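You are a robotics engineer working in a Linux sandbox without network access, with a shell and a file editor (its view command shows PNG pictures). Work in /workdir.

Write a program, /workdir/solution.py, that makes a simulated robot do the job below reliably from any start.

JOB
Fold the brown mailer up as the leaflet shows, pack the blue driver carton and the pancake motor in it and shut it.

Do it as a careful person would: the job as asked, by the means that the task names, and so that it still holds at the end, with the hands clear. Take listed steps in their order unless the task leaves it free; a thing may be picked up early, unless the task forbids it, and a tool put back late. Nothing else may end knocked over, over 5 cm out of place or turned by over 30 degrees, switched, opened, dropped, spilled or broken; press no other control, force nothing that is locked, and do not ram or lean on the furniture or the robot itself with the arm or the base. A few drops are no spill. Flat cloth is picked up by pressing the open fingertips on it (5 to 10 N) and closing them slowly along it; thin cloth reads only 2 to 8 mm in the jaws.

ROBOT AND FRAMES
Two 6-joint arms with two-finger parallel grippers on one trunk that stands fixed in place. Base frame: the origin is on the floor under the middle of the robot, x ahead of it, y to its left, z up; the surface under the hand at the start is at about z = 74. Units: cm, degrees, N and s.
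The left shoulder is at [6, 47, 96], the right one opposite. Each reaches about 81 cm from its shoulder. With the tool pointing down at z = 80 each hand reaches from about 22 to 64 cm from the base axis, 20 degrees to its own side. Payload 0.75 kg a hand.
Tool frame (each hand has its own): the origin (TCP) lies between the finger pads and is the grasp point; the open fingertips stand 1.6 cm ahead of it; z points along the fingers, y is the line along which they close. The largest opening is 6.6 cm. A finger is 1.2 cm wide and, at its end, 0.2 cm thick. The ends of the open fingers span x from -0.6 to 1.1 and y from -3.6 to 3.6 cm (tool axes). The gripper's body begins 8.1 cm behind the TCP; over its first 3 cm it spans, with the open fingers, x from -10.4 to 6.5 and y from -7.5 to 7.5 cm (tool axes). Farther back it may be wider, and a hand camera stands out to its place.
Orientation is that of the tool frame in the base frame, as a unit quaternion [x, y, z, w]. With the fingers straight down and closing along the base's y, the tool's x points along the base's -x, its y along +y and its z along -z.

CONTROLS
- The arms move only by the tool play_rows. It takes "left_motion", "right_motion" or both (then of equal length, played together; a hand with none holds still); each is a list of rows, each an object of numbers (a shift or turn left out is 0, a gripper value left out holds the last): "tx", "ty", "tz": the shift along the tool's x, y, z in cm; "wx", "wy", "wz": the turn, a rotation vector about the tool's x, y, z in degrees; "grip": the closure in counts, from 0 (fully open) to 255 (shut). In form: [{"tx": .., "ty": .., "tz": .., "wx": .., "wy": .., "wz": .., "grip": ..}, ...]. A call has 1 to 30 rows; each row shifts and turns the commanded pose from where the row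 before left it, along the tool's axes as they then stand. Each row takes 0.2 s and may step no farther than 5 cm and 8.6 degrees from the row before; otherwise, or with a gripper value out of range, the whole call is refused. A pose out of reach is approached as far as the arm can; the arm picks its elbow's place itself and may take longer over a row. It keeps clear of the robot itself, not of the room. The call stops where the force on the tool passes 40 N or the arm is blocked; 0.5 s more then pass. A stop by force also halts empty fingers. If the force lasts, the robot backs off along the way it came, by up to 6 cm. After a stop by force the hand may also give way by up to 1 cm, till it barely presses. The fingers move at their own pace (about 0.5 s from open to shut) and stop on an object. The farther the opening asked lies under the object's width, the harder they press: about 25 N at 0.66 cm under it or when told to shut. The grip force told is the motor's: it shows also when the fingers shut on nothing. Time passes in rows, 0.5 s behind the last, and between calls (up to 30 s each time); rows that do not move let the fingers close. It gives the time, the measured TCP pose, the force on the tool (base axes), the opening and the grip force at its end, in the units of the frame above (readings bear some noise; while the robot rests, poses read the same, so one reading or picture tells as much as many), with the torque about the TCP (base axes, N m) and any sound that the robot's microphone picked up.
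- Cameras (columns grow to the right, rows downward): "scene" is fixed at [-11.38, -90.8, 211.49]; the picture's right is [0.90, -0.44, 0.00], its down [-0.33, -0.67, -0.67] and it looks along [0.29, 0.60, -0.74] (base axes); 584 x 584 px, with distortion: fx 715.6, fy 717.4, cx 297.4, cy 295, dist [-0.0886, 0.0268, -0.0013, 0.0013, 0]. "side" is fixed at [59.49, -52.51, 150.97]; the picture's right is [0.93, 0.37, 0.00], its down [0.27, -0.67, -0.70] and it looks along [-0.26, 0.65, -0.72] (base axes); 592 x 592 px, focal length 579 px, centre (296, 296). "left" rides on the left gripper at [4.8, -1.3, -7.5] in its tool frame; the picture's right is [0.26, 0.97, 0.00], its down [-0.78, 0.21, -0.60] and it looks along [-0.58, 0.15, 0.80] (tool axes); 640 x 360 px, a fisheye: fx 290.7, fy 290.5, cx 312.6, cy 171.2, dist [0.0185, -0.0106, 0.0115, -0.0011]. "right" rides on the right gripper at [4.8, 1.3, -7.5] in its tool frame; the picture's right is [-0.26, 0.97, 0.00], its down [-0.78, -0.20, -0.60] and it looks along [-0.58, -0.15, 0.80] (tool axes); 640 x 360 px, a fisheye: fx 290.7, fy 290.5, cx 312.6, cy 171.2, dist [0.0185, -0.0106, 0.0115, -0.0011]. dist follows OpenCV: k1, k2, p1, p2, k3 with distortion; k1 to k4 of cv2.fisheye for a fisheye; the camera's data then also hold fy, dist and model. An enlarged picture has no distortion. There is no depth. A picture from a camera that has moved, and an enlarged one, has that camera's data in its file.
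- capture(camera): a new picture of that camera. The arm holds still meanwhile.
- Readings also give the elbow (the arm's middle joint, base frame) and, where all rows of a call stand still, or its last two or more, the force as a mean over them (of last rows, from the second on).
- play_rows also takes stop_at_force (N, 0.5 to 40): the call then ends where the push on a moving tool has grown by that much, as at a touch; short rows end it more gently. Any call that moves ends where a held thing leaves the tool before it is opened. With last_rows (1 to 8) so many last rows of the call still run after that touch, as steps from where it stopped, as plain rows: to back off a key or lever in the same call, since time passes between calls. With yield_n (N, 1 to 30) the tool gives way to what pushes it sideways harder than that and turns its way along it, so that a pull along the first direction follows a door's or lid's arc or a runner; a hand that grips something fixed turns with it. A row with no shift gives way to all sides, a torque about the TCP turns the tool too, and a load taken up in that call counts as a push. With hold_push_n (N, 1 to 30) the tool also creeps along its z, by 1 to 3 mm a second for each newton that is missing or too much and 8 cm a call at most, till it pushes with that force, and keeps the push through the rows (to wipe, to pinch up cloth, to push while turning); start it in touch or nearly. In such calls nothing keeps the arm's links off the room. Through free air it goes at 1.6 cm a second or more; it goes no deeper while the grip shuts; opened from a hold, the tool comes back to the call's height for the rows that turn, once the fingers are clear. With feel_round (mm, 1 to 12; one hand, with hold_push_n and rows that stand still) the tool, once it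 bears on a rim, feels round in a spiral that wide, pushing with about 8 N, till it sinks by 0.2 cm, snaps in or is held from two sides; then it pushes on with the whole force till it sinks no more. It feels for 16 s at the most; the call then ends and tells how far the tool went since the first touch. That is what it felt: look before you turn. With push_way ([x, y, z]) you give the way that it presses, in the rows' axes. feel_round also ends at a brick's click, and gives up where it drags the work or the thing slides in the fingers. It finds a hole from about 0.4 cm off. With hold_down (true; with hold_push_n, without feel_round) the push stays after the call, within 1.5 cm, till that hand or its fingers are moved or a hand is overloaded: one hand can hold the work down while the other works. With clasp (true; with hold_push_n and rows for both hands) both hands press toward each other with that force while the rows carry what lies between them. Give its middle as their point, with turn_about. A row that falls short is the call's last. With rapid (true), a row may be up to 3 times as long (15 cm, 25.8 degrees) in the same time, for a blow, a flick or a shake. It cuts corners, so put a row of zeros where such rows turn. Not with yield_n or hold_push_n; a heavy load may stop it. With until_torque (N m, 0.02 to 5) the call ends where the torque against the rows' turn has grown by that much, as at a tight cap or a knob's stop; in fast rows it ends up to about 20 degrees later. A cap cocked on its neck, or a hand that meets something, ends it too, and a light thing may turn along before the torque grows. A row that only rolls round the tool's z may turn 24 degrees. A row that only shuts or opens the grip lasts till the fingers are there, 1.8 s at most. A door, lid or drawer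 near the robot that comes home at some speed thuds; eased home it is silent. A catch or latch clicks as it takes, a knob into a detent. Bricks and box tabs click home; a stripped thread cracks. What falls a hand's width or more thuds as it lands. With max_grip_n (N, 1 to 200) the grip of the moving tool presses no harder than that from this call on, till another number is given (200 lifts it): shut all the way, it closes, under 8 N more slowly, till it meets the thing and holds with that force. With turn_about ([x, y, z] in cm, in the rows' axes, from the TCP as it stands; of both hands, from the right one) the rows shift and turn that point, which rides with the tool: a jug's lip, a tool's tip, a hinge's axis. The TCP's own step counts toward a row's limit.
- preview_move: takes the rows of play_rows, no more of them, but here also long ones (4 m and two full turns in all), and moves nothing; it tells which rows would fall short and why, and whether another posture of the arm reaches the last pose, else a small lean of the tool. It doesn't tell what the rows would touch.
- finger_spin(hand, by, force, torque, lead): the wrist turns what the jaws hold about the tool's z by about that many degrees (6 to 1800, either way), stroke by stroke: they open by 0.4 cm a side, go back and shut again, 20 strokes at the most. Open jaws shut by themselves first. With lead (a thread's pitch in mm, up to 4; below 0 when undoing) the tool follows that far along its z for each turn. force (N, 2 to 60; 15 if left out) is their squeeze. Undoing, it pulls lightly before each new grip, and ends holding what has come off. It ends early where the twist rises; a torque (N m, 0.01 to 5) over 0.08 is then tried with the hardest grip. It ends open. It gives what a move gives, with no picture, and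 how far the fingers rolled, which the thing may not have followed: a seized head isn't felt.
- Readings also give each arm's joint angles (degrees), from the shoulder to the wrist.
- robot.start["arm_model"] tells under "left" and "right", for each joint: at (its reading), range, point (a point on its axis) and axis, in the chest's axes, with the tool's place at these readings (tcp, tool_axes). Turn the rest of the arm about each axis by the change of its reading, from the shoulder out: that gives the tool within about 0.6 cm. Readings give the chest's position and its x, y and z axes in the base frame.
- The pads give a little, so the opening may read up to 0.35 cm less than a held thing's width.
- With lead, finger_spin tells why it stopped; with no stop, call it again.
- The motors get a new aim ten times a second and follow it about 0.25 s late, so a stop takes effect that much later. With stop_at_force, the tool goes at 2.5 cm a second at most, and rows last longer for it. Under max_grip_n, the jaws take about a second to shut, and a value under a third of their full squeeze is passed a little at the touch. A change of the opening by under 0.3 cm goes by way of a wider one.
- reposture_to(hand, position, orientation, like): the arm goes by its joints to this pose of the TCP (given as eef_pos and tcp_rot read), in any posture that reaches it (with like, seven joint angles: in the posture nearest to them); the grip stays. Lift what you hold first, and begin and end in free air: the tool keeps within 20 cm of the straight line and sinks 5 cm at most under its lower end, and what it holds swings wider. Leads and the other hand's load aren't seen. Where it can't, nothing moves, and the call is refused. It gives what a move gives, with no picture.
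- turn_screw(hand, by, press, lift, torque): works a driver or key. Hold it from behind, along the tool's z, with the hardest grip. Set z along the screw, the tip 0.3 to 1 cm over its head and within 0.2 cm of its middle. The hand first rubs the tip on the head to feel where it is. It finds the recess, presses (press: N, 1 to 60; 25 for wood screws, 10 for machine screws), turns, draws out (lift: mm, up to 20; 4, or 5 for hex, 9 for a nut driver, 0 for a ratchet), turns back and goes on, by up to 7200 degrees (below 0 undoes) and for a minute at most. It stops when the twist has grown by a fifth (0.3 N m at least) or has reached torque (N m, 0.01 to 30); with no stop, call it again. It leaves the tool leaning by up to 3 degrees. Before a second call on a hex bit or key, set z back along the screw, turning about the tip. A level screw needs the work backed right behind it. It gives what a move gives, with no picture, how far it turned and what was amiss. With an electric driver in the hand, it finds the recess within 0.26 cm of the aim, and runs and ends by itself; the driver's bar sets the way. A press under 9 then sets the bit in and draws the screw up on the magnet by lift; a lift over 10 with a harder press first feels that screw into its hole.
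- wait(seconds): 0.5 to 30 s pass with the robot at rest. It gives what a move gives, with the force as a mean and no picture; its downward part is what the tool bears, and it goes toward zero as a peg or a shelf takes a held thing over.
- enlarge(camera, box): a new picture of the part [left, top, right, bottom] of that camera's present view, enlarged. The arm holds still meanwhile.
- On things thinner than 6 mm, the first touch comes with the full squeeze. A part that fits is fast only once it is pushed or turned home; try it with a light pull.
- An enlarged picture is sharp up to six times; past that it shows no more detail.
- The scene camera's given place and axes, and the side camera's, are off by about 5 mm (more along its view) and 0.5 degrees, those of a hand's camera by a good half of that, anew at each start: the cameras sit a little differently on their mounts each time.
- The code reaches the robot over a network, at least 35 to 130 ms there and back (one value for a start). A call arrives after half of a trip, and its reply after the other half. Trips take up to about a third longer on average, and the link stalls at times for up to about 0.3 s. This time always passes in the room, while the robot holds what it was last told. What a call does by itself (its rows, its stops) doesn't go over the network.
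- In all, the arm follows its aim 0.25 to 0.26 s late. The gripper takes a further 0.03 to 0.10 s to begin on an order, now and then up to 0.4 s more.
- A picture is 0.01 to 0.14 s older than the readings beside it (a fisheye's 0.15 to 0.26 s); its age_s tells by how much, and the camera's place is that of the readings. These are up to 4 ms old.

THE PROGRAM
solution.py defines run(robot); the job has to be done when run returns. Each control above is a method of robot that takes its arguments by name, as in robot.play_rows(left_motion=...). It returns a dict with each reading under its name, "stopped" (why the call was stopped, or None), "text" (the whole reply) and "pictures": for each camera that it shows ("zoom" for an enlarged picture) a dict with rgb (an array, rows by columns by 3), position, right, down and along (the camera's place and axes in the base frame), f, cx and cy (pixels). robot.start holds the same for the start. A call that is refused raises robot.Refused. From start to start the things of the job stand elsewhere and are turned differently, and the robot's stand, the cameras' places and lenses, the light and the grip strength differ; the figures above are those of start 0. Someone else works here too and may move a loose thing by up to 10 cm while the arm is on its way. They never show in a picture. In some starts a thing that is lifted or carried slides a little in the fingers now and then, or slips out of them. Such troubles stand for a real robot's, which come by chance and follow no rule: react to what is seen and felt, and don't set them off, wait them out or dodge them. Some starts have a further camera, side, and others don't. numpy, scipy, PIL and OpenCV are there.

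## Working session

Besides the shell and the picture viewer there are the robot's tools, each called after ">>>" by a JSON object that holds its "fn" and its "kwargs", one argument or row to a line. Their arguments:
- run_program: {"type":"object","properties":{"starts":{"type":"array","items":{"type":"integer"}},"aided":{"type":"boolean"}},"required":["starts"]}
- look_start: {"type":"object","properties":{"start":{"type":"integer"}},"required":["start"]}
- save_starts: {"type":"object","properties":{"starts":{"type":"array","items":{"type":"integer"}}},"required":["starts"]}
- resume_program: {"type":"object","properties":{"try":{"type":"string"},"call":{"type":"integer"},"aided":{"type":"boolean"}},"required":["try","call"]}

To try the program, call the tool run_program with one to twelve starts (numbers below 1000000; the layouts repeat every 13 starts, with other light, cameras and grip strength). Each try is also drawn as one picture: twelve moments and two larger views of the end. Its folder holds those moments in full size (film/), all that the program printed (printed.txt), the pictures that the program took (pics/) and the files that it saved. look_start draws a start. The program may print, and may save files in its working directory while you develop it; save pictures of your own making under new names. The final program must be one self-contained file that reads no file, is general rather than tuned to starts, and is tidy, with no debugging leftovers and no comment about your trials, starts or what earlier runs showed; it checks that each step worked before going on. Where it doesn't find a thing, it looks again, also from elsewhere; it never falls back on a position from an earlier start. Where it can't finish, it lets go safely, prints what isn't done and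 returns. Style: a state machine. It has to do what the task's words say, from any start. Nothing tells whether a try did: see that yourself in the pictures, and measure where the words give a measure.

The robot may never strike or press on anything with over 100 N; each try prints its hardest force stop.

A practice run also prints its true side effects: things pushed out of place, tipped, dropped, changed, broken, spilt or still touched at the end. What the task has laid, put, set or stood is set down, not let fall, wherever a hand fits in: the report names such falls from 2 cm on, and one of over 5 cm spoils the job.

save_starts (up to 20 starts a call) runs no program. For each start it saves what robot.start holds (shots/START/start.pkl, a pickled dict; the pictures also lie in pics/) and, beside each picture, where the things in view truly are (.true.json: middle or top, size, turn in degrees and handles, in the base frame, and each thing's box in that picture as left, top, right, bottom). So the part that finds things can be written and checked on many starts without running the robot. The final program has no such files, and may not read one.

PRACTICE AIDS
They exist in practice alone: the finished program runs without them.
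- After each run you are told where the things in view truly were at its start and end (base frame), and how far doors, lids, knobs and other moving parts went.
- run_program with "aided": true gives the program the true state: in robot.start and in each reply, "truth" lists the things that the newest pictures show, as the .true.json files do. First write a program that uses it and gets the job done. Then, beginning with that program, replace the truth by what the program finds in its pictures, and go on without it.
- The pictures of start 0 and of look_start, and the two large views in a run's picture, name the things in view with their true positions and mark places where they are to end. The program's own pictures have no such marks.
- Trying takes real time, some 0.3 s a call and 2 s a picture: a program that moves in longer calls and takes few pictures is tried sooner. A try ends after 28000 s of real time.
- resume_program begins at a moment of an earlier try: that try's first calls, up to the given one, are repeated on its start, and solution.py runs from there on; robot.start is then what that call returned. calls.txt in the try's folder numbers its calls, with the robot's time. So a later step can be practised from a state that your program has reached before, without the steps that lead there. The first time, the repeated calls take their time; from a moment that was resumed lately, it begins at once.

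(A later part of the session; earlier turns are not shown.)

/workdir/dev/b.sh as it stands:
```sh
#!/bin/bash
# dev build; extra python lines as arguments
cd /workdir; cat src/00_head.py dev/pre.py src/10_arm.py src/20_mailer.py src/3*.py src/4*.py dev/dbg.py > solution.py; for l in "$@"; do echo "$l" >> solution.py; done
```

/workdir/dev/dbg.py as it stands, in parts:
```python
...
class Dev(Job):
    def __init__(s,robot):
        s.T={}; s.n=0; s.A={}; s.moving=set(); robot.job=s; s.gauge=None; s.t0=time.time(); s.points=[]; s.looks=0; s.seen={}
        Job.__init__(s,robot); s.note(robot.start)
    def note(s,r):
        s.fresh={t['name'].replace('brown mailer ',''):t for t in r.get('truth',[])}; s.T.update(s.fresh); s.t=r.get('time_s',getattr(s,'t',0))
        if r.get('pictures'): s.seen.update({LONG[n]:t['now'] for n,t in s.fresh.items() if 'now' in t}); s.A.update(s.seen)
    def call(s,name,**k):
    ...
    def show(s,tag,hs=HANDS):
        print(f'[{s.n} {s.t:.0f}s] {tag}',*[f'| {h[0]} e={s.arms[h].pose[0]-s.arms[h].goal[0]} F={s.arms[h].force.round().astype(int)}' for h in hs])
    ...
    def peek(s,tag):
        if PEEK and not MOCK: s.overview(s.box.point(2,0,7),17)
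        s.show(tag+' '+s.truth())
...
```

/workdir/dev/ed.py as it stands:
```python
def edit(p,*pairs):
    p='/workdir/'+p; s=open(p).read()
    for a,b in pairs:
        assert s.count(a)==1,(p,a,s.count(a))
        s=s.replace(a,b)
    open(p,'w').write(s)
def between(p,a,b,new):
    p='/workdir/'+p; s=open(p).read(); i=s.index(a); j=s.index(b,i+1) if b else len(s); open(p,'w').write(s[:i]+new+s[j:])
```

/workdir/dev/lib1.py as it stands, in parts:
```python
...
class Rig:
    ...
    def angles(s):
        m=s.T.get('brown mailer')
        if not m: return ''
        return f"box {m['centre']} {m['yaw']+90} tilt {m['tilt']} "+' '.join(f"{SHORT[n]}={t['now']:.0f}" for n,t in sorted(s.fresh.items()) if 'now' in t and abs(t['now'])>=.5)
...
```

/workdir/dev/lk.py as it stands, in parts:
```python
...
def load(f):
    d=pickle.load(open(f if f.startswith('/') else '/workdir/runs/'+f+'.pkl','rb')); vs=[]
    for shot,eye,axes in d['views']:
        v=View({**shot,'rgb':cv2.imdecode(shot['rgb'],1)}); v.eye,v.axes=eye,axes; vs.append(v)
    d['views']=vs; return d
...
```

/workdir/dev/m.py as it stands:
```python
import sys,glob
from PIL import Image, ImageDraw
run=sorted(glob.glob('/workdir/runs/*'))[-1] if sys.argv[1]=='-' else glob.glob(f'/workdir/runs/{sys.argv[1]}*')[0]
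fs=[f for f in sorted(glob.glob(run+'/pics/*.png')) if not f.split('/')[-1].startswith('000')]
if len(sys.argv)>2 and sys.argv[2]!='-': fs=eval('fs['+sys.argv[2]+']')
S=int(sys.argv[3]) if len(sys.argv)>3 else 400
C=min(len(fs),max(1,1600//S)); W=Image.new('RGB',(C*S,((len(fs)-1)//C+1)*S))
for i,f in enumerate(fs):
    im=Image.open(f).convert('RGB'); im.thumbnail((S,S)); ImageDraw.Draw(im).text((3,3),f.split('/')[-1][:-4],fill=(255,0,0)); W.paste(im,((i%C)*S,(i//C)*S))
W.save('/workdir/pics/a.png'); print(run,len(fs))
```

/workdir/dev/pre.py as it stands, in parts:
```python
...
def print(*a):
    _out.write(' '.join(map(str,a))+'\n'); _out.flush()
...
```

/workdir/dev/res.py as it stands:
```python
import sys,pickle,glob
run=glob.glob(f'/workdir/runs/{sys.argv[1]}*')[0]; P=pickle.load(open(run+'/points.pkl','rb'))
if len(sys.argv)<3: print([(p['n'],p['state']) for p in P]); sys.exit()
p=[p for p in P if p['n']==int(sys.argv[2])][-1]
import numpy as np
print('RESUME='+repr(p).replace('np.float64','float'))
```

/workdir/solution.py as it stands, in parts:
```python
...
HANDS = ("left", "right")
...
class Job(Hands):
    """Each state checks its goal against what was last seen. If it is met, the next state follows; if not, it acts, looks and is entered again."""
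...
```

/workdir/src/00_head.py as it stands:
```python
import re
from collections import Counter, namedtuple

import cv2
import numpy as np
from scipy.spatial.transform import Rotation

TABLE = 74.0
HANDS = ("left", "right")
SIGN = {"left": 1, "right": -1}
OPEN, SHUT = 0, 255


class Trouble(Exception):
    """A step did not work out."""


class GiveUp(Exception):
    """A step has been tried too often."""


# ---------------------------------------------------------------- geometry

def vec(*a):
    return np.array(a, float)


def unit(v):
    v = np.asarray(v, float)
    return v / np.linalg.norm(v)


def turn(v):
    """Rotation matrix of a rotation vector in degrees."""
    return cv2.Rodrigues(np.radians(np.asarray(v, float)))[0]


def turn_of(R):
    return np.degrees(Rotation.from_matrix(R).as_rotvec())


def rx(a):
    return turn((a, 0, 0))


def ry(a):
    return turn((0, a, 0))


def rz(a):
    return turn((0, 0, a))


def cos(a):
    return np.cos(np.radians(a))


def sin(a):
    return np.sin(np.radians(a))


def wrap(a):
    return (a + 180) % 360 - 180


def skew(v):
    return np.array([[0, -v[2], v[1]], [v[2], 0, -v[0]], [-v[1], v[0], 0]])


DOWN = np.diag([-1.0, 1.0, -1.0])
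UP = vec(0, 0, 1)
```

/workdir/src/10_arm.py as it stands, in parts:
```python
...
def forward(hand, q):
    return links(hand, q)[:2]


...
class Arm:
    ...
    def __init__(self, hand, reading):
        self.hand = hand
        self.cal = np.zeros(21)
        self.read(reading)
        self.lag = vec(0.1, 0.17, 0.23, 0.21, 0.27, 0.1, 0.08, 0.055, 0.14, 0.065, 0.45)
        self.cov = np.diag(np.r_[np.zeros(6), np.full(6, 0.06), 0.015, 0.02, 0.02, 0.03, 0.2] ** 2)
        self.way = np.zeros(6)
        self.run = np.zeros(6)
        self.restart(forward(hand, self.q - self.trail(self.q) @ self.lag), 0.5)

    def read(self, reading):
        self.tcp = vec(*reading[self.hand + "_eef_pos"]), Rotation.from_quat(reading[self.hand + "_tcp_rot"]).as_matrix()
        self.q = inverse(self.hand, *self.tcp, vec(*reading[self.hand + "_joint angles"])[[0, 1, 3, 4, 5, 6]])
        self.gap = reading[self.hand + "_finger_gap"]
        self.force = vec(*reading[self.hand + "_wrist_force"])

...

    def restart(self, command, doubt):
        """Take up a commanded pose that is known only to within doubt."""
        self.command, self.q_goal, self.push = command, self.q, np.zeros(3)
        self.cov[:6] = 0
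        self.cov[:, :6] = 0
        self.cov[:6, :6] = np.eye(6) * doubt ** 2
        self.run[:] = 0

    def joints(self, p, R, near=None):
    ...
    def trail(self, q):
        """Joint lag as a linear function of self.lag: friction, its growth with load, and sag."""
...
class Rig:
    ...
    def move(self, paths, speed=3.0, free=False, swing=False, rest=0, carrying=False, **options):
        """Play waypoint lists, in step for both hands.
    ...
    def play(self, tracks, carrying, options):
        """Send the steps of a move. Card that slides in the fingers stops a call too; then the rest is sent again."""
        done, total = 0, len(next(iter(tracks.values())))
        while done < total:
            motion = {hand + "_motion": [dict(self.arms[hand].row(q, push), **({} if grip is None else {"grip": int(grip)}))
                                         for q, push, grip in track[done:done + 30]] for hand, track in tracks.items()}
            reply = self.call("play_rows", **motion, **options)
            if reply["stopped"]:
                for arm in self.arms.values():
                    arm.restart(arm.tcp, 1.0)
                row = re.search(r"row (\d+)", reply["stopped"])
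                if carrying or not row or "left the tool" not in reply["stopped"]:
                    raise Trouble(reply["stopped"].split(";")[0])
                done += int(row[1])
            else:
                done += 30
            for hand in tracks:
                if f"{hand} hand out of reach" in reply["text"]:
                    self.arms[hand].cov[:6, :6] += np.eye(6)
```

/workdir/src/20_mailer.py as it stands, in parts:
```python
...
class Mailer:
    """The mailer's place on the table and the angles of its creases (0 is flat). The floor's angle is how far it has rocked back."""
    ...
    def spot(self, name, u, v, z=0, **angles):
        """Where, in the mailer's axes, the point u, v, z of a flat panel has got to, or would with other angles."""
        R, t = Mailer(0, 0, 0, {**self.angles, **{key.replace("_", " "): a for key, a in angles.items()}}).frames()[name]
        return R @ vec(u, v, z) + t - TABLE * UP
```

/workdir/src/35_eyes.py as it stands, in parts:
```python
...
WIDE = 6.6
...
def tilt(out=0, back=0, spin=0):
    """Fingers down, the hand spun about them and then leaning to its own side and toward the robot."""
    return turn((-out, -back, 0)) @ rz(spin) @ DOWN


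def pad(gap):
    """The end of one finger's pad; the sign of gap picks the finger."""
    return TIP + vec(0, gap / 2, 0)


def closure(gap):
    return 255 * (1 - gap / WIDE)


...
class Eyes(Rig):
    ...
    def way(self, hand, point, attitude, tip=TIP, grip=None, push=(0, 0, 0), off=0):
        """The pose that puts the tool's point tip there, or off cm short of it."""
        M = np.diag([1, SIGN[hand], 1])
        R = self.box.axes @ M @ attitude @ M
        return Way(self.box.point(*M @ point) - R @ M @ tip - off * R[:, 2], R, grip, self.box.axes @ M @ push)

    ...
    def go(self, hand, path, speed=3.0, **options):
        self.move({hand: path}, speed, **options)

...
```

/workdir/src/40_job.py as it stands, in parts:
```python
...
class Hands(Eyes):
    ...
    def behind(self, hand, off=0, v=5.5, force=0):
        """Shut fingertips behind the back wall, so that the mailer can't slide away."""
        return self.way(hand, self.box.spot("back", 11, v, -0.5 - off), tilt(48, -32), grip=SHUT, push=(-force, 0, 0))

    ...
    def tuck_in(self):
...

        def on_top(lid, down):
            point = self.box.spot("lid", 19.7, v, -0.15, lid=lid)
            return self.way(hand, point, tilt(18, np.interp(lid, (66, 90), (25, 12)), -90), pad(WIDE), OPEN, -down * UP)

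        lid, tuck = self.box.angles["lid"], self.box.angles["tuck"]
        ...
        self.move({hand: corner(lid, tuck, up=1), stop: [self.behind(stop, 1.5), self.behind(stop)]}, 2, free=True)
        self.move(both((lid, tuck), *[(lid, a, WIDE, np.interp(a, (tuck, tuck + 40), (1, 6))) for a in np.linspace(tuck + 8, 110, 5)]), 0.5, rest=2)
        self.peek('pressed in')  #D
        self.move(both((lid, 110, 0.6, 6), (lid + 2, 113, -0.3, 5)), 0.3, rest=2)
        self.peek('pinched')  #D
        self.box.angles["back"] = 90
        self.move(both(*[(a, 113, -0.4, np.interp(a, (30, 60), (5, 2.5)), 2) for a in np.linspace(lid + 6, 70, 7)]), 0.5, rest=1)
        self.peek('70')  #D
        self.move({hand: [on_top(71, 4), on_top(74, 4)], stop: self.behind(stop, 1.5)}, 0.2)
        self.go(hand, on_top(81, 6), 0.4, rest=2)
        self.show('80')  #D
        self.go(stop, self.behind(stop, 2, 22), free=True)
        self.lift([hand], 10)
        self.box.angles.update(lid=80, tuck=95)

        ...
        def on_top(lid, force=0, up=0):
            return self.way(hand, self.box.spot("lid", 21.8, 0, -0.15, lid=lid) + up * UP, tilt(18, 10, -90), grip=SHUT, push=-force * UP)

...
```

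```bash
cd /workdir && grep -n -- '--- ' runs/093_start3/out.txt | tr '\n' ';' ; echo; grep -n -- '--- ' runs/093_start4/out.txt | tr '\n' ';'; echo; tail -45 runs/093_start8/out.txt | cut -c1-260
```

```text
1:--- finding the mailer 1;5:--- moving the pancake motor aside 1;10:--- placing the blank 1;14:--- placing the blank 2;18:--- placing the blank 3;22:--- creasing the back wall 1;29:--- deepening the back wall's crease 1;32:--- raising the front wall 1;39:--- raising the back wall 1;44:--- setting the back wall 1;47:--- turning the mailer square 1;51:--- turning the mailer square 2;57:--- folding the left front ear 1;60:--- folding the left back ear 1;65:--- folding the right front ear 1;68:--- folding the right back ear 1;71:--- creasing the right flap 1;77:--- squaring the front wall for the right one 1;78:--- squaring the back wall for the right one 1;80:--- rolling the right wall 1;88:--- creasing the left flap 1;94:--- rolling the left wall 1;102:--- packing the pancake motor 1;109:--- packing the driver carton 1;117:--- turning the wings in 1;120:--- setting the wings 1;123:--- centring the box 1;125:--- creasing the tuck 1;128:--- tucking the lid in 1;134:--- centring the box 2;136:--- tucking the lid in 2;142:--- centring the box 3;144:--- tucking the lid in 3;150:--- centring the box 4;152:--- tucking the lid in 4;158:--- centring the box 5;160:--- tucking the lid in 5;166:--- tucking the lid in 6;
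1:--- finding the mailer 1;5:--- moving the pancake motor aside 1;10:--- placing the blank 1;15:--- creasing the back wall 1;22:--- deepening the back wall's crease 1;25:--- raising the front wall 1;32:--- raising the back wall 1;37:--- setting the back wall 1;40:--- turning the mailer square 1;44:--- turning the mailer square 2;50:--- folding the left front ear 1;53:--- folding the left back ear 1;58:--- folding the right front ear 1;61:--- folding the right back ear 1;64:--- creasing the right flap 1;70:--- squaring the front wall for the right one 1;71:--- squaring the back wall for the right one 1;73:--- rolling the right wall 1;83:--- creasing the left flap 1;89:--- rolling the left wall 1;95:--- packing the pancake motor 1;103:--- packing the driver carton 1;111:--- turning the wings in 1;114:--- centring the box 1;116:--- setting the wings 1;119:--- centring the box 2;121:--- creasing the tuck 1;124:--- tucking the lid in 1;130:--- centring the box 3;132:--- tucking the lid in 2;144:--- tucking the lid in 3;154:--- tucking the lid in 4;160:--- tucking the lid in 5;166:--- centring the box 4;168:--- tucking the lid in 6;
[359 939s 1338r] LOOK29 [33.42  2.59  0.57] d[-0.27  0.25 -0.  ] err[-0.02 -0.07 -0.22] fit 745/882/0 F=90 B=85 lid=4 tuck=51 Lfe=97(+7) Lt=82(-3) Li=104(+10) Rt=95(+13) Ri=91(-6)
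--- tucking the lid in 1
[364 959s] pressed in [33.24  2.76  0.79] t0 tuck=117 B=86 Rbe=90 lid=6 Rw=91 Rt=83 Ri=97 Ro=90 Rfe=90 Lw=95 F=87 Lbe=90 | l e=[-0.37 -0.06 -0.45] F=[-1  0  7] | r e=[-0.07  0.1  -0.15] F=[-7 -6  4]
[366 961s] pinched [33.24  2.76  0.79] t0 tuck=116 B=86 Rbe=90 lid=7 Rw=91 Rt=83 Ri=97 Ro=90 Rfe=90 Lw=95 F=87 Lbe=90 | l e=[-0.17 -0.02 -0.14] F=[  9 -12   2] | r e=[-0.07  0.11 -0.16] F=[-7 -4  3]
[368 968s] 70 [33.14  2.85  0.79] t0 tuck=111 lid=71 B=91 Rbe=90 Rw=91 Rt=83 F=87 Rfe=90 Ri=97 Ro=90 Lw=95 Lt=86 | l e=[-0.38 -0.26  0.12] F=[-2  1  7] | r e=[-0.26  0.11  0.06] F=[13  8 -6]
[370 973s] 80 | l e=[0.89 0.02 0.7 ] F=[-3 12 16] | r e=[ 0.   -0.03 -0.08] F=[-9 -5  3]
[376 982s 1406r] LOOK30 [32.89  2.67 -0.27] d[-0.53  0.08 -0.84] err[ 0.05 -0.08 -0.06] fit 508/599/0 F=85 B=92 lid=42 tuck=66 Lfe=97(+7) Lt=82(-3) Li=104(+10) Rt=95(+12) Ri=91(-5)
--- tucking the lid in 2
[381 999s] pressed in [32.84  2.85 -0.21] t0 tuck=114 lid=41 B=91 Rbe=90 Rw=91 Rt=83 Ri=97 Ro=90 Rfe=90 F=84 Lw=94 Lt=86 | l e=[ 0.13  0.13 -0.3 ] F=[-7  7  3] | r e=[ 0.03  0.09 -0.15] F=[-4 -5  3]
STOP 382 stopped in row 9 (left hand): the held thing left the tool; the commanded pose is now the measured one
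[383 1002s] pinched [32.64  2.85 -1.21] t0 tuck=118 lid=44 B=91 Rbe=90 Rw=91 Rt=83 Ri=97 Ro=90 F=84 Rfe=90 Lw=94 Lt=86 | l e=[0. 0. 0.] F=[ 1 -2  2] | r e=[0. 0. 0.] F=[-1 -1  0]
STOP 384 stopped in row 2 (left hand): the held thing left the tool; the commanded pose is now the measured one
[386 1007s] 70 [33.15  2.55  0.79] t0 tuck=112 lid=66 B=91 Rw=91 Rbe=90 Rt=82 F=84 Rfe=90 Ri=97 Ro=90 Lw=94 Lt=86 | l e=[ 0.21 -0.25  0.71] F=[-3  3  4] | r e=[0.27 0.18 0.75] F=[11  6 -6]
[388 1012s] 80 | l e=[ 0.55 -0.07  0.51] F=[-2  5  5] | r e=[0.08 0.27 0.63] F=[-2 -1  1]
astray ['right'] [array([0.24, 0.17, 0.56])]
astray ['right'] [array([0.03, 0.03, 0.51])]
astray ['left'] [array([ 0.45, -0.08,  1.08])]
astray ['left'] [array([ 0.16, -0.24,  1.06])]
astray ['right'] [array([ 0.3 ,  0.34, -0.28])]
[399 1027s 1475r] LOOK31 [32.94  2.43 -0.38] d[ 0.06 -0.24 -0.11] err[-0.   -0.12 -0.17] fit 485/570/0 F=84 B=91 lid=46 tuck=70 Lfe=96(+7) Lt=82(-3) Li=104(+10) Rt=95(+12) Ri=92(-5)
--- tucking the lid in 3
[404 1044s] pressed in [32.74  2.65 -1.21] t0 tuck=118 lid=45 B=91 Rbe=90 Rw=91 Rt=82 Ri=97 Ro=90 F=84 Rfe=90 Lw=94 Lt=85 | l e=[ 0.28  0.28 -0.31] F=[-6  9  2] | r e=[-0.22  0.06 -0.35] F=[ 1 -2  2]
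[406 1046s] pinched [32.74  2.85 -2.21] t0 tuck=127 lid=46 B=91 Rbe=90 Rw=91 Rt=82 Ri=97 Ro=90 F=84 Rfe=90 Lw=94 Lt=85 | l e=[ 0.75  0.44 -0.16] F=[0 0 4] | r e=[-0.31  0.21 -0.35] F=[-4 -5  2]
[408 1050s] 70 [32.75  2.55 -2.21] t0 tuck=114 lid=73 B=91 Rbe=90 Rw=91 F=84 Rt=82 Rfe=90 Ri=97 Ro=90 Lw=94 Lt=85 | l e=[-0.3   0.09 -0.16] F=[-3  5  5] | r e=[-0.32  0.1  -0.25] F=[-6 -4  2]
[410 1054s] 80 | l e=[0.88 0.15 0.59] F=[-1  9 14] | r e=[-0.07 -0.02 -0.22] F=[-8 -5  3]
[416 1064s 1540r] LOOK32 [31.99  2.39 -3.48] d[-0.95 -0.04 -3.1 ] err[ 0.04 -0.05 -0.27] fit 490/584/0 F=76 B=91 lid=46 tuck=74 Lfe=96(+7) Lt=82(-3) Li=104(+10) Rt=94(+12) Ri=92(-5)
--- centring the box 2
amiss ['front'] ['front']
[424 1087s 1574r] LOOK33 [33.56  2.44 -0.41] d[ 0.06 -0.06 -0.41] err[ 0.02 -0.12 -0.19] fit 496/577/0 Lfe=96(+7) Lt=83(-3) Li=104(+10) Rt=94(+11) Ri=92(-5)
--- tucking the lid in 4
[429 1102s] pressed in [33.34  2.76 -1.21] t0 tuck=118 lid=45 B=91 Rbe=90 Rw=91 Rt=82 Ri=97 Ro=90 F=84 Rfe=90 Lw=94 Lt=85 | l e=[ 0.25  0.29 -0.41] F=[-6  6  2] | r e=[-0.17  0.16 -0.25] F=[ 2 -1  1]
[431 1104s] pinched [33.34  2.96 -2.21] t0 tuck=126 lid=47 B=91 Rbe=90 Rw=91 Rt=82 Ri=97 Ro=90 F=84 Rfe=90 Lw=94 Lt=85 | l e=[ 0.7   0.46 -0.32] F=[-2  2  4] | r e=[-0.27  0.22 -0.29] F=[ 0 -1  2]
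[433 1108s] 70 [33.44  2.76 -1.21] t0 tuck=114 lid=73 B=91 Rbe=90 Rw=91 F=84 Rt=82 Rfe=90 Ri=97 Ro=90 Lw=94 Lt=85 | l e=[-0.01  0.15 -0.25] F=[-2  3  4] | r e=[-0.25  0.05 -0.22] F=[-6 -4  2]
[435 1113s] 80 | l e=[0.94 0.21 0.57] F=[-1  8 14] | r e=[ 0.01 -0.09 -0.12] F=[-8 -4  3]
[441 1122s 1639r] LOOK34 [32.49  2.53 -3.21] d[-1.07  0.08 -2.81] err[-0.06 -0.02  0.  ] fit 481/567/0 F=85 B=91 lid=46 tuck=76 Lfe=96(+7) Lt=83(-3) Li=104(+10) Rt=94(+11) Ri=93(-4)
--- tucking the lid in 5
[446 1140s] pressed in [32.24  2.74 -4.21] t0 tuck=116 lid=45 B=91 Rbe=90 Rw=91 Rt=82 Ri=97 Ro=90 F=84 Rfe=90 Lw=94 Lt=85 | l e=[ 0.1   0.29 -0.4 ] F=[-6  7  3] | r e=[-0.21  0.06 -0.13] F=[-1 -4  3]
[448 1142s] pinched [32.24  2.94 -5.21] t0 tuck=127 lid=46 B=91 Rbe=90 Rw=91 Rt=82 Ri=97 Ro=90 F=84 Rfe=90 Lw=94 Lt=85 | l e=[ 0.73  0.46 -0.21] F=[-1  0  6] | r e=[-0.35  0.2  -0.19] F=[ 1 -3  3]
[450 1146s] 70 [32.24  2.64 -4.21] t0 tuck=115 lid=72 B=91 Rbe=90 Rw=91 F=84 Rt=82 Rfe=90 Ri=97 Ro=90 Lw=94 Lt=85 | l e=[-0.09  0.1  -0.16] F=[-3  2  6] | r e=[-0.34  0.1  -0.12] F=[-3 -3  3]
[452 1151s] 80 | l e=[0.92 0.21 0.56] F=[-2 11 15] | r e=[-0.19 -0.07 -0.07] F=[-7 -4  3]
[458 1161s 1708r] LOOK35 [31.25  2.52 -6.08] d[-1.24 -0.01 -2.86] err[ 0.01 -0.01  0.14] fit 468/564/0 F=78 B=91 lid=45 tuck=77 Lfe=96(+6) Lt=83(-3) Li=104(+9) Rt=93(+11) Ri=93(-4)
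--- centring the box 3
[466 1188s 1740r] LOOK36 [33.69  2.46 -0.05] d[ 0.19 -0.04 -0.05] err[ 0.04 -0.1   0.17] fit 497/580/0 Lfe=96(+7) Li=104(+9) Rt=93(+11) Ri=93(-4)
--- tucking the lid in 6
GAVE UP tucking the lid in 1187.9 1740
```

```bash
cd /workdir && cat dev/mock.py | head -80; cat > /tmp/g.py <<'E'
import sys
src=''.join(open('/workdir/src/'+f).read() for f in ('00_head.py','10_arm.py','20_mailer.py','30_sight.py','35_eyes.py'))
exec(src); np.set_printoptions(precision=2,suppress=True)
b=Mailer(0,0,0,dict(back=90,front=86))
for lid,tuck,d,back in((70,113,3.6,25),(74,108,3.0,20),(78,104,2.2,15)):
    att=tilt(18,back,-90); v=-3.5
    front=b.spot('tuck',23.65+d,v,-0.25,lid=lid,tuck=tuck)
    crease,below,lower=(b.spot('lid',u,v,z,lid=lid) for u,z in((23.65,-.15),(23.65,.85),(22.65,-.15)))
    across,below=att[:,1],below-crease
    gap=(crease-front)@below/(across@below)
    print(lid,tuck,'front',front,'gap',gap,'rear',front+across*gap,'crease',crease,'tip',b.spot('tuck',29.38,0,lid=lid,tuck=tuck),'across',across,'r',np.linalg.norm((front+across*gap-b.spot('lid',12.23,v,-.15,lid=lid))[[0,2]]))
print(b.spot('front',-12.19,5))
E
python3 /tmp/g.py
```

```text
exec(open('/workdir/dev/geo.py').read())
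class Mock:
    class Refused(Exception): pass
    def __init__(s):
        s.q={'left':vec(16,9.4,79.6,0,91.9,16),'right':vec(30,20,79.6,0,80,30)}; s.gap={h:6.6 for h in HANDS}; s.t=0; s.job=None; s.start=s.reply(); s.n=0
    def reply(s):
        r=dict(stopped=None,text='',time_s=s.t,pictures={})
        for h in HANDS:
            p,R=forward(h,s.q[h]); r.update({h+'_eef_pos':p,h+'_tcp_rot':Rotation.from_matrix(R).as_quat(),h+'_joint angles':np.insert(s.q[h],2,0),h+'_finger_gap':s.gap[h],h+'_wrist_force':[0,0,0]})
        return r
    def wait(s,seconds): s.t+=seconds; s.n+=1; return s.reply()
    def play_rows(s,left_motion=None,right_motion=None,**k):
        s.n+=1; M={h:m for h,m in zip(HANDS,(left_motion,right_motion)) if m}; W={}
        def low(key,v,lim):
            if v<lim: W[key]=min(W.get(key,99),v)
        for i in range(len(next(iter(M.values())))):
            for h,m in M.items():
                r=m[i]; p,R=forward(h,s.q[h]); p,R=p+R@vec(r['tx'],r['ty'],r['tz']),R@turn((r['wx'],r['wy'],r['wz']))
                q=inverse(h,p,R,s.q[h]); low(h[0]+' -jointstep',-np.abs(q-s.q[h]).max(),-13); s.q[h]=q
                if 'grip' in r: s.gap[h]=6.6*(1-r['grip']/255)
                low(h[0]+' q5',abs(q[4]),16); low(h[0]+' reach',60.6-np.linalg.norm(p-20*R[:,2]-shoulder(h)),2.5)
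                for j in range(6): low(f'{h[0]} limit{j+1}',min(q[j]-LIMITS[0,j],LIMITS[1,j]-q[j]),4)
            if i%2 and i<len(next(iter(M.values())))-1: continue
            P={h:parts(h,s.q[h],s.gap[h]) for h in HANDS}
            for h in M:
                if not s.job.what.startswith(('moving','packing')): X=np.vstack(list(P[h].values())); LOW.append(X[X[:,2]<76.8][::3])
                for n,X in P[h].items():
                    if n!='tips': low(f'{h[0]} {n}-table',X[:,2].min()-74,1)
                    low(f'{h[0]} {n}-stand',np.hypot(np.maximum(0,X[:,0]-17.2),np.maximum(0,X[:,2]-84.5)).min(),1.0)
                    strict=getattr(s.job,'swinging',False)
                    if s.job and s.job.box and (n!='tips' or strict) and X[:,2].min()<100:
                        for pn,d in panel_dist(X,s.job.box).items():
                            if strict or pn not in s.job.moving: low(f'{h[0]} {n}-{pn}',d,1.5 if strict else .7)
            A,B=[np.vstack(list(P[h].values())) for h in HANDS]; low('hands',cKDTree(A).query(B,distance_upper_bound=3)[0].min(),2)
        s.t+=.2*(i+1)+.7
        import traceback; fr=[f for f in traceback.extract_stack() if f.name not in('call','move','play_rows','go','<module>','run','travel','play','g','work','_ears')][-2:]
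        if W or '-v' in sys.argv: builtins.print(s.n,'/'.join(f'{f.name}:{f.lineno}' for f in fr),*[s.q[h].round().astype(int) for h in M],'; '.join(f'{k} {v:.1f}' for k,v in W.items()))
        return s.reply()
Arm.trail=lambda s,q: np.zeros((6,11)); SOFTNESS=0; MOCK=True
E=lambda k,d:eval(os.environ.get(k,d)); MPLACE=E('P','34,8,0'); DW=vec(*E('DW','0,0,0')); DS=vec(*E('DS','0,0,0')); WORK_PLACE=WORK_PLACE+DW; SQUARE_PLACE=SQUARE_PLACE+DS; LID_PLACE=LID_PLACE+vec(*E('DL','0,0,0'))
POS={MOTOR:vec(*E('M','35,-22'),0),CARTON:vec(*E('C','35,35,-20'))}; LOW=[]
class V: view=None; eye=vec(0,0,0)
def _learn(s): s.box=Mailer(*MPLACE)
def _look(s): s.moving=set(); s.travel({hand: s.lookout(hand) for hand in HANDS if hand != s.holder})
Dev.learn_arms=_learn; Dev.look=_look; Dev.sighting=lambda s,h:V; Dev.overview=lambda *a:V; Dev.check_grip=lambda *a:0; Dev.dump_last=lambda *a:0
find=lambda v,t:POS[t]
def wrapm(name,moving,after=None):
    f=getattr(Job,name)
    def g(s,*a):
        s.moving={m.replace('#',a[0]).replace('@',a[-1]) if a and isinstance(a[0],str) else m for m in moving}; f(s,*a)
        if after: after(s,*a)
    setattr(Dev,name,g)
LID=['lid','tuck','left wing','right wing']
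wrapm('put_aside',[],lambda s,t,at:POS.update({t:vec(*at,0)})); wrapm('put_in',[],lambda s,t:POS.update({t:s.box.place+(0,3*SIGN[t.hand],0)}))
wrapm('crease_back',['back']+LID); wrapm('raise_front',['front','left front ear','right front ear','lid','back']); wrapm('raise_back',['back']+LID); wrapm('overbend_back',['back']+LID)
wrapm('fold_ear',['# @ ear']); wrapm('crease_side',['# inner']); wrapm('square',['@','# @ ear']+LID); wrapm('roll_side',['# inner','# top','# outer'],lambda s,h:setattr(s,'heard','click'))
for n in('turn_wings','pinch_wings','crease_tuck','tuck_in','press_lid'): wrapm(n,LID)
def _ears(s,hand,wall):
    s.moving={f'{hand} {wall} ear'}; Job.fold_ear(s,hand,wall); s.box.angles[wall]=76
Dev.fold_ear=_ears
FROM=os.environ.get('FROM')
if FROM:
    def _cal(s):
        A={'front':86,'back':85,'lid':5}; s.tries['placing the blank']=s.tries['setting the back wall']=1
        if FROM=='ears': A.update({f'{h} {w} ear':a for h in HANDS for w,a in (('front',-25),('back',-9))})
        else: A.update({f'{h} {n}':90 for h in HANDS for n in('front ear','back ear','outer','top','inner')})
        if FROM=='shut': A.update({'left wing':93,'right wing':93})
        A.update(E('A','{}')); s.box=Mailer(*MPLACE,A); s.travel({h:s.lookout(h) for h in HANDS}); return getattr(s,FROM)
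    Dev.calibrate=_cal
UNTIL=os.environ.get('UNTIL')
wrapm('shove',['left outer','right outer'])
r=Mock(); run(r); builtins.print('time',round(r.t),'calls',r.n); 
70 113 front [-4.89 -3.5   6.78] gap 5.0821504762150775 rear [-0.28 -3.16  8.89] crease [-4.78 -3.5  10.53] tip [-4.53  0.    4.66] across [0.91 0.07 0.42] r 6.634012241899506
74 108 front [-5.22 -3.5   6.62] gap 5.288315461344318 rear [-0.25 -3.22  8.4 ] crease [-5.04 -3.5   9.77] tip [-4.88  0.    3.9 ] across [0.94 0.05 0.34] r 6.441630466751934
78 104 front [-5.44 -3.5   6.65] gap 5.212725751899015 rear [-0.41 -3.29  7.97] crease [-5.24 -3.5   9.  ] tip [-5.07  0.    3.13] across [0.97 0.04 0.25] r 6.479734765640699
[-6.34  5.    6.42]
```

```bash
cd /workdir && python3 - <<'E'
exec(open('dev/ed.py').read())
edit('src/40_job.py',('''        def on_top(lid, down):
            point = self.box.spot("lid", 19.7, v, -0.15, lid=lid)
            return self.way(hand, point, tilt(18, np.interp(lid, (66, 90), (25, 12)), -90), pad(WIDE), OPEN, -down * UP)
''','''        def on_top(lid, r, back, gap, down):
            """The rear finger on the lid; as the hand rights itself, the front one rises clear of the front wall."""
            return self.way(hand, self.box.spot("lid", 12.23 + r, v, -0.15, lid=lid), tilt(18, back, -90), pad(gap), closure(gap), -down * UP)
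'''),('''        self.move({hand: [on_top(71, 4), on_top(74, 4)], stop: self.behind(stop, 1.5)}, 0.2)
        self.go(hand, on_top(81, 6), 0.4, rest=2)
        self.show('80')  #D
''','''        self.move({hand: [on_top(71, 7, 12, 4.7, 3), on_top(72, 7.2, 2, 5.2, 3), on_top(74, 7.4, 0, 6, 3)], stop: self.behind(stop, 1.5)}, 0.3)
        self.peek('righted')  #D
        self.go(hand, [on_top(78, 7.6, 0, WIDE, 4), on_top(88, 7.6, 2, WIDE, 9)], 0.4, rest=4)
        self.peek('88')  #D
'''),('self.box.angles.update(lid=80, tuck=95)','self.box.angles.update(lid=85, tuck=92)'))
edit('src/10_arm.py',('''        self.way = np.zeros(6)
        self.run = np.zeros(6)
        self.restart(forward(hand, self.q - self.trail(self.q) @ self.lag), 0.5)
''','''        self.restart(0.5)
'''),('''    def restart(self, command, doubt):
        """Take up a commanded pose that is known only to within doubt."""
        self.command, self.q_goal, self.push = command, self.q, np.zeros(3)
''','''    def restart(self, doubt):
        """Guess the commanded pose of the arm at rest, to within doubt."""
        self.way, self.run = np.zeros(6), np.zeros(6)
        self.command, self.q_goal, self.push = forward(self.hand, self.q - self.trail(self.q) @ self.lag), self.q, np.zeros(3)
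'''),('''        self.cov[:6, :6] = np.eye(6) * doubt ** 2
        self.run[:] = 0
''','''        self.cov[:6, :6] = np.eye(6) * doubt ** 2
'''),('arm.restart(arm.tcp, 1.0)','arm.restart(1.0)'))
E
FROM=shut P=33.5,2.5,0 python3 dev/mock.py | grep -v '^\['; dev/b.sh STRICT=True "$(python3 dev/res.py 093_start8 359)"; ls runs | tail -8
```

```text
--- creasing the tuck 1
--- tucking the lid in 1
13 shut:1696/tuck_in:1428 [ 47  39  43  22  83 -43] l reach 2.2
14 shut:1696/tuck_in:1429 [ 47  38  54  23  74 -47] [33 57 67 62 73  4] l reach 2.5
15 shut:1696/tuck_in:1430 [ 47  39  62  24  66 -50] [34 58 65 62 73  5] r fingers-back 0.6
16 shut:1696/tuck_in:1432 [ 49  35  68  23  61 -49] [34 58 65 62 73  5] r fingers-back 0.6
17 shut:1696/tuck_in:1435 [ 69  31  96 -34  31   5] [34 57 66 62 73  5] r fingers-back 0.6
--- pressing the lid home 1
DONE 86.4 18 
time 86 calls 27
092_start7
092_start8
093_start1
093_start11
093_start3
093_start4
093_start8
093_start9
```

```bash
cd /workdir && cat > dev/res.py <<'E'
import sys,pickle,glob
def pts(name): return pickle.load(open(glob.glob(f'/workdir/runs/{name}')[0]+'/points.pkl','rb'))
if len(sys.argv)<3: print([(p['n'],p['state']) for p in pts(sys.argv[1])]); sys.exit()
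import numpy as np
L=[[p for p in pts(a) if p['n']==int(n)][-1] for a,n in zip(sys.argv[1::2],sys.argv[2::2])]
print('RESUME='+repr(L).replace('np.float64','float'))
E
python3 - <<'E'
exec(open('/workdir/dev/ed.py').read())
edit('/workdir/dev/dbg.py',('''        Job.__init__(s,robot); s.note(robot.start)
''','''        Job.__init__(s,robot); s.note(robot.start)
        global RESUME
        if isinstance(RESUME,list): RESUME=min(RESUME,key=lambda R:sum(np.abs(s.arms[h].q-R['arms'][h]['q_goal']).sum() for h in HANDS))
'''))
E
dev/b.sh STRICT=True "$(python3 dev/res.py 093_start8 359 093_start4 370 093_start3 384)"; tail -c 300 solution.py
```

```text
32793], [-0.9812513189586822, -0.005134300511699455, 0.1926641845286829], [-0.18406123351146955, -0.27150958901279015, -0.9446713742843812]]], 'q_goal': [59.74425543531443, -1.6243003926739836, 90.800989549635, -7.730575413302361, 75.80041018653466, -31.023112210778454], 'push': [0.0, 0.0, 0.0]}}}]Traceback (most recent call last):
  File "<stdin>", line 2, in <module>
  File "<string>", line 2, in edit
FileNotFoundError: [Errno 2] No such file or directory: '/workdir//workdir/dev/dbg.py'
```

>>> {"fn": "resume_program", "kwargs": {
  "try": "093_start8",
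  "call": 359,
  "aided": true
}}

```text
start 8: the program crashed; ended at 936 s after 0 calls; force stops 0; side effects: none; picture: runs/094_start8/film.png
truly, at the start (base frame, cm): brown mailer middle [36.7, 10.2, 74.1], turned -70.0 degrees; blue driver carton middle [34.6, 44.5, 74.9], turned 2.0 degrees; brown mailer inside top [37.1, 10.4, 74.3], turned -70.0 degrees; pancake motor middle [28.2, -18.1, 74.9], turned -72.0 degrees; brown mailer right front ear middle [32.5, -4.2, 74.1], turned to -0.0 degrees (shut 90.0, open 0.0); brown mailer right outer wall middle [41.2, -2.0, 74.1], turned to 0.0 degrees (shut 90.0, open 0.0); brown mailer right wall top middle [42.4, -5.2, 74.2], turned to -0.0 degrees (shut 90.0, open 0.0); brown mailer right inner wall middle [43.6, -8.4, 74.2], turned to 0.0 degrees (shut 90.0, open 0.0); brown mailer front wall middle [28.2, 7.1, 74.1], turned to 0.0 degrees (shut 90.0, open 0.0); brown mailer left lid wing middle [49.8, 26.8, 74.2], turned to 0.0 degrees (shut 90.0, open 0.0); brown mailer right back ear middle [49.3, 2.0, 74.2], turned to 0.0 degrees (shut 90.0, open 0.0); brown mailer left back ear middle [40.9, 24.7, 74.1], turned to 0.0 degrees (shut 90.0, open 0.0); brown mailer back wall middle [45.2, 13.4, 74.1], turned to -0.0 degrees (shut 90.0, open 0.0); brown mailer left inner wall middle [29.8, 28.9, 74.1], turned to 0.0 degrees (shut 90.0, open 0.0); brown mailer left wall top middle [31.0, 25.7, 74.1], turned to -0.0 degrees (shut 90.0, open 0.0); brown mailer left outer wall middle [32.2, 22.4, 74.1], turned to -0.0 degrees (shut 90.0, open 0.0)
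truly, at the end (base frame, cm): brown mailer middle [33.2, 2.3, 74.1], turned -90.0 degrees; blue driver carton middle [32.2, 5.4, 75.2], turned -179.0 degrees; brown mailer inside top [33.6, 2.3, 74.3], turned -90.0 degrees; pancake motor middle [32.7, -1.1, 75.2], turned 110.0 degrees; brown mailer tuck flap middle [37.7, 2.4, 93.6], turned to 52.4 degrees (shut 90.0, open 0.0); brown mailer left lid wing middle [37.4, 10.9, 86.3], turned to 94.5 degrees (shut 90.0, open 0.0); brown mailer right lid wing middle [37.4, -6.2, 86.3], turned to 93.0 degrees (shut 90.0, open 0.0); brown mailer left wall top middle [33.2, 11.9, 80.5], turned to 88.5 degrees (shut 90.0, open 0.0); brown mailer right wall top middle [33.3, -7.2, 80.5], turned to 84.4 degrees (shut 90.0, open 0.0); brown mailer lid middle [39.7, 2.4, 86.2], turned to 3.2 degrees (shut 90.0, open 0.0); brown mailer left front ear middle [29.8, 11.8, 77.3], turned to 89.5 degrees (shut 90.0, open 0.0); brown mailer left outer wall middle [33.2, 12.2, 77.3], turned to 89.5 degrees (shut 90.0, open 0.0); brown mailer left inner wall middle [33.2, 11.5, 77.4], turned to 90.9 degrees (shut 90.0, open 0.0); brown mailer right outer wall middle [33.3, -7.5, 77.3], turned to 89.6 degrees (shut 90.0, open 0.0); brown mailer right inner wall middle [33.3, -6.8, 77.4], turned to 95.0 degrees (shut 90.0, open 0.0); brown mailer left back ear middle [36.7, 11.9, 77.4], turned to 89.5 degrees (shut 90.0, open 0.0)
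truly, parts that move: brown mailer right front ear turns from 90 (shut) to 0 (open) degrees: -0 at the start, -38.9 to 152 on the way, 89.5 at the end; brown mailer right outer wall turns from 90 (shut) to 0 (open) degrees: 0 at the start, -0.1 to 90.5 on the way, 89.6 at the end; brown mailer right wall top turns from 90 (shut) to 0 (open) degrees: -0 at the start, -0.2 to 86 on the way, 84.4 at the end; brown mailer right inner wall turns from 90 (shut) to 0 (open) degrees: 0 at the start, 0 to 124 on the way, 95 at the end; brown mailer front wall turns from 90 (shut) to 0 (open) degrees: 0 at the start, 0 to 149.7 on the way, 87.6 at the end; brown mailer left lid wing turns from 90 (shut) to 0 (open) degrees: 0 at the start, 0 to 161.2 on the way, 94.5 at the end; brown mailer right back ear turns from 90 (shut) to 0 (open) degrees: 0 at the start, -19.7 to 154.2 on the way, 89.5 at the end; brown mailer left back ear turns from 90 (shut) to 0 (open) degrees: 0 at the start, -19.7 to 152 on the way, 89.5 at the end
Traceback (most recent call last):
  File "solution.py", line 1805, in run
    try: job.work(); print('DONE',job.t,round(time.time()-job.t0),job.truth())
         ~~~~~~~~^^
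  File "solution.py", line 1713, in work
    self.checkpoint(state)  #D
    ~~~~~~~~~~~~~~~^^^^^^^
  File "solution.py", line 1790, in checkpoint
    s.points.append(dict(n=s.n+(RESUME['n'] if RESUME else 0),state=state.__name__,box=(s.box.place.tolist(),{k:float(v) for k,v in s.box.angles.items()}),holder=s.holder,tries=dict(s.tries),clicked=list(s.clicked),places={t.name:p.tolist() for t,p in s.places.items()},
                                ~~~~~~^^^^^
TypeError: list indices must be integers or slices, not str
```

```bash
cd /workdir && python3 - <<'E'
exec(open('dev/ed.py').read())
edit('dev/dbg.py',('''        Job.__init__(s,robot); s.note(robot.start)
''','''        Job.__init__(s,robot); s.note(robot.start)
        global RESUME
        if isinstance(RESUME,list): RESUME=min(RESUME,key=lambda R:sum(np.abs(s.arms[h].q-R['arms'][h]['q_goal']).sum() for h in HANDS))
'''))
E
dev/b.sh STRICT=True "$(python3 dev/res.py 093_start8 359 093_start4 370 093_start3 384)"; python3 -m py_compile solution.py && echo ok
```

```text
ok
```

>>> {"fn": "resume_program", "kwargs": {
  "try": "093_start8",
  "call": 359,
  "aided": true
}}

```text
start 8: the program ran to its end; ended at 1002 s after 32 calls; force stops 0; side effects: none; picture: runs/095_start8/film.png
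truly, at the start (base frame, cm): brown mailer middle [36.7, 10.2, 74.1], turned -70.0 degrees; blue driver carton middle [34.6, 44.5, 74.9], turned 2.0 degrees; brown mailer inside top [37.1, 10.4, 74.3], turned -70.0 degrees; pancake motor middle [28.2, -18.1, 74.9], turned -72.0 degrees; brown mailer right front ear middle [32.5, -4.2, 74.1], turned to -0.0 degrees (shut 90.0, open 0.0); brown mailer right outer wall middle [41.2, -2.0, 74.1], turned to 0.0 degrees (shut 90.0, open 0.0); brown mailer right wall top middle [42.4, -5.2, 74.2], turned to -0.0 degrees (shut 90.0, open 0.0); brown mailer right inner wall middle [43.6, -8.4, 74.2], turned to 0.0 degrees (shut 90.0, open 0.0); brown mailer front wall middle [28.2, 7.1, 74.1], turned to 0.0 degrees (shut 90.0, open 0.0); brown mailer left lid wing middle [49.8, 26.8, 74.2], turned to 0.0 degrees (shut 90.0, open 0.0); brown mailer right back ear middle [49.3, 2.0, 74.2], turned to 0.0 degrees (shut 90.0, open 0.0); brown mailer left back ear middle [40.9, 24.7, 74.1], turned to 0.0 degrees (shut 90.0, open 0.0); brown mailer back wall middle [45.2, 13.4, 74.1], turned to -0.0 degrees (shut 90.0, open 0.0); brown mailer left inner wall middle [29.8, 28.9, 74.1], turned to 0.0 degrees (shut 90.0, open 0.0); brown mailer left wall top middle [31.0, 25.7, 74.1], turned to -0.0 degrees (shut 90.0, open 0.0); brown mailer left outer wall middle [32.2, 22.4, 74.1], turned to -0.0 degrees (shut 90.0, open 0.0)
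truly, at the end (base frame, cm): brown mailer middle [32.6, 2.5, 74.1], turned -92.0 degrees; blue driver carton middle [31.6, 5.6, 75.2], turned 179.0 degrees; brown mailer inside top [33.0, 2.5, 74.3], turned -92.0 degrees; pancake motor middle [31.9, -1.0, 75.2], turned 108.0 degrees; brown mailer left wall top middle [32.9, 12.0, 80.5], turned to 88.3 degrees (shut 90.0, open 0.0); brown mailer right wall top middle [32.4, -7.1, 80.5], turned to 84.2 degrees (shut 90.0, open 0.0); brown mailer left front ear middle [29.5, 12.1, 77.3], turned to 89.5 degrees (shut 90.0, open 0.0); brown mailer right front ear middle [29.0, -7.0, 77.3], turned to 89.5 degrees (shut 90.0, open 0.0); brown mailer left lid wing middle [32.9, 11.0, 77.9], turned to 94.4 degrees (shut 90.0, open 0.0); brown mailer right lid wing middle [32.4, -6.1, 77.9], turned to 92.9 degrees (shut 90.0, open 0.0); brown mailer left outer wall middle [32.9, 12.3, 77.3], turned to 89.6 degrees (shut 90.0, open 0.0); brown mailer right outer wall middle [32.4, -7.4, 77.3], turned to 89.6 degrees (shut 90.0, open 0.0); brown mailer left inner wall middle [32.9, 11.6, 77.4], turned to 91.0 degrees (shut 90.0, open 0.0); brown mailer right inner wall middle [32.4, -6.7, 77.4], turned to 95.1 degrees (shut 90.0, open 0.0); brown mailer lid middle [32.7, 2.5, 80.2], turned to 91.2 degrees (shut 90.0, open 0.0); brown mailer front wall middle [26.6, 2.6, 77.3], turned to 87.5 degrees (shut 90.0, open 0.0)
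truly, parts that move: brown mailer right front ear turns from 90 (shut) to 0 (open) degrees: -0 at the start, -0 to 89.5 on the way, 89.5 at the end; brown mailer right outer wall turns from 90 (shut) to 0 (open) degrees: 0 at the start, 0 to 89.6 on the way, 89.6 at the end; brown mailer right wall top turns from 90 (shut) to 0 (open) degrees: -0 at the start, -0 to 84.4 on the way, 84.2 at the end; brown mailer right inner wall turns from 90 (shut) to 0 (open) degrees: 0 at the start, 0 to 95.1 on the way, 95.1 at the end; brown mailer front wall turns from 90 (shut) to 0 (open) degrees: 0 at the start, 0 to 87.6 on the way, 87.5 at the end; brown mailer left lid wing turns from 90 (shut) to 0 (open) degrees: 0 at the start, 0 to 94.5 on the way, 94.4 at the end; brown mailer right back ear turns from 90 (shut) to 0 (open) degrees: 0 at the start, 0 to 89.5 on the way, 89.5 at the end; brown mailer left back ear turns from 90 (shut) to 0 (open) degrees: 0 at the start, 0 to 89.5 on the way, 89.5 at the end
```

```bash
cd /workdir; cut -c1-250 runs/095_start8/out.txt; python3 dev/m.py - - 400
```

```text
[5 937s 12r] LOOK1 [33.47  2.65  0.63] d[0.04 0.06 0.06] err[ 0.02 -0.01 -0.16] fit 715/857/0 F=90 B=85 Lfe=97(+7) Lt=83(-6) Li=104(+13) Rt=95(+10) Ri=91(-4)
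--- tucking the lid in 1
[10 955s] pressed in [33.34  2.76  0.79] t0 tuck=118 Rbe=90 B=86 lid=7 Rw=93 Rt=84 Ri=95 Ro=90 Rfe=90 Lw=94 F=88 Lbe=90 | l e=[-0.41 -0.04 -0.55] F=[-1 -1  7] | r e=[-0.01 -0.03 -0.15] F=[-7 -6  3]
[12 957s] pinched [33.34  2.76  0.79] t0 tuck=117 B=86 Rbe=90 lid=7 Rw=93 Rt=84 Ri=95 Ro=90 Rfe=90 Lw=94 F=88 Lbe=90 | l e=[-0.2  -0.03 -0.22] F=[  9 -13   2] | r e=[-0.02 -0.   -0.16] F=[-6 -5  3]
[14 964s] 70 [33.34  2.86  0.79] t0 tuck=109 lid=71 B=91 Rw=93 F=88 Rt=84 Rfe=90 Ri=95 Ro=90 Lw=94 Lt=88 Lfe=90 | l e=[-0.35 -0.24  0.09] F=[-3  0  7] | r e=[-0.13  0.06  0.09] F=[ 9  4 -5]
[16 968s] righted [33.44  2.76  0.79] t0 tuck=101 lid=72 Rw=93 B=91 Rt=84 F=88 Rfe=90 Ri=95 Ro=90 Lw=94 Lt=88 Lfe=90 | l e=[ 0.63  0.03 -0.  ] F=[-1  3  4] | r e=[-0.01 -0.13  0.01] F=[-9 -6  3]
[18 971s] 88 [32.84  2.85 -1.21] t0 lid=91 tuck=88 F=88 Rt=84 Rfe=90 Rw=93 B=91 Ri=95 Ro=90 Lw=94 Lt=88 Lfe=90 | l e=[ 0.2   0.32 -0.4 ] F=[ 0  3 13] | r e=[ 0.   -0.13  0.01] F=[-7 -4  2]
[24 980s 81r] LOOK2 [32.81  2.8  -1.  ] d[-0.66  0.14 -1.63] err[-0.03 -0.05  0.21] fit 611/647/0 F=90(+3) B=91 lid=92 tuck=89 Lfe=97(+7) Lbe=94(+4) Lt=83(-5) Li=103(+12) Rt=95(+11) Ri=91(-4)
--- pressing the lid home 1
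[27 996s] lid | l e=[-0.09  0.13  0.01] F=[-1  3 22] | r e=[-0.06  0.06  0.37] F=[ 2  2 -2]
[32 1001s 114r] LOOK3 [32.85  2.73 -1.07] d[ 0.04 -0.07 -0.06] err[ 0.01 -0.12  0.15] fit 612/656/0 F=90 B=91 lid=88(-3) tuck=88 Lfe=97(+7) Lbe=94(+4) Lt=84(-5) Li=103(+12) Rt=94(+10) Ri=91(-4)
DONE 1001.4 114 [32.84  2.85 -1.21] t0 Lt=88 Rt=84 Lfe=90 Rfe=90 Lw=94 Rw=93 Lo=90 Ro=90 Li=91 Ri=95 Lbe=90 lid=91
/workdir/runs/095_start8 16
```

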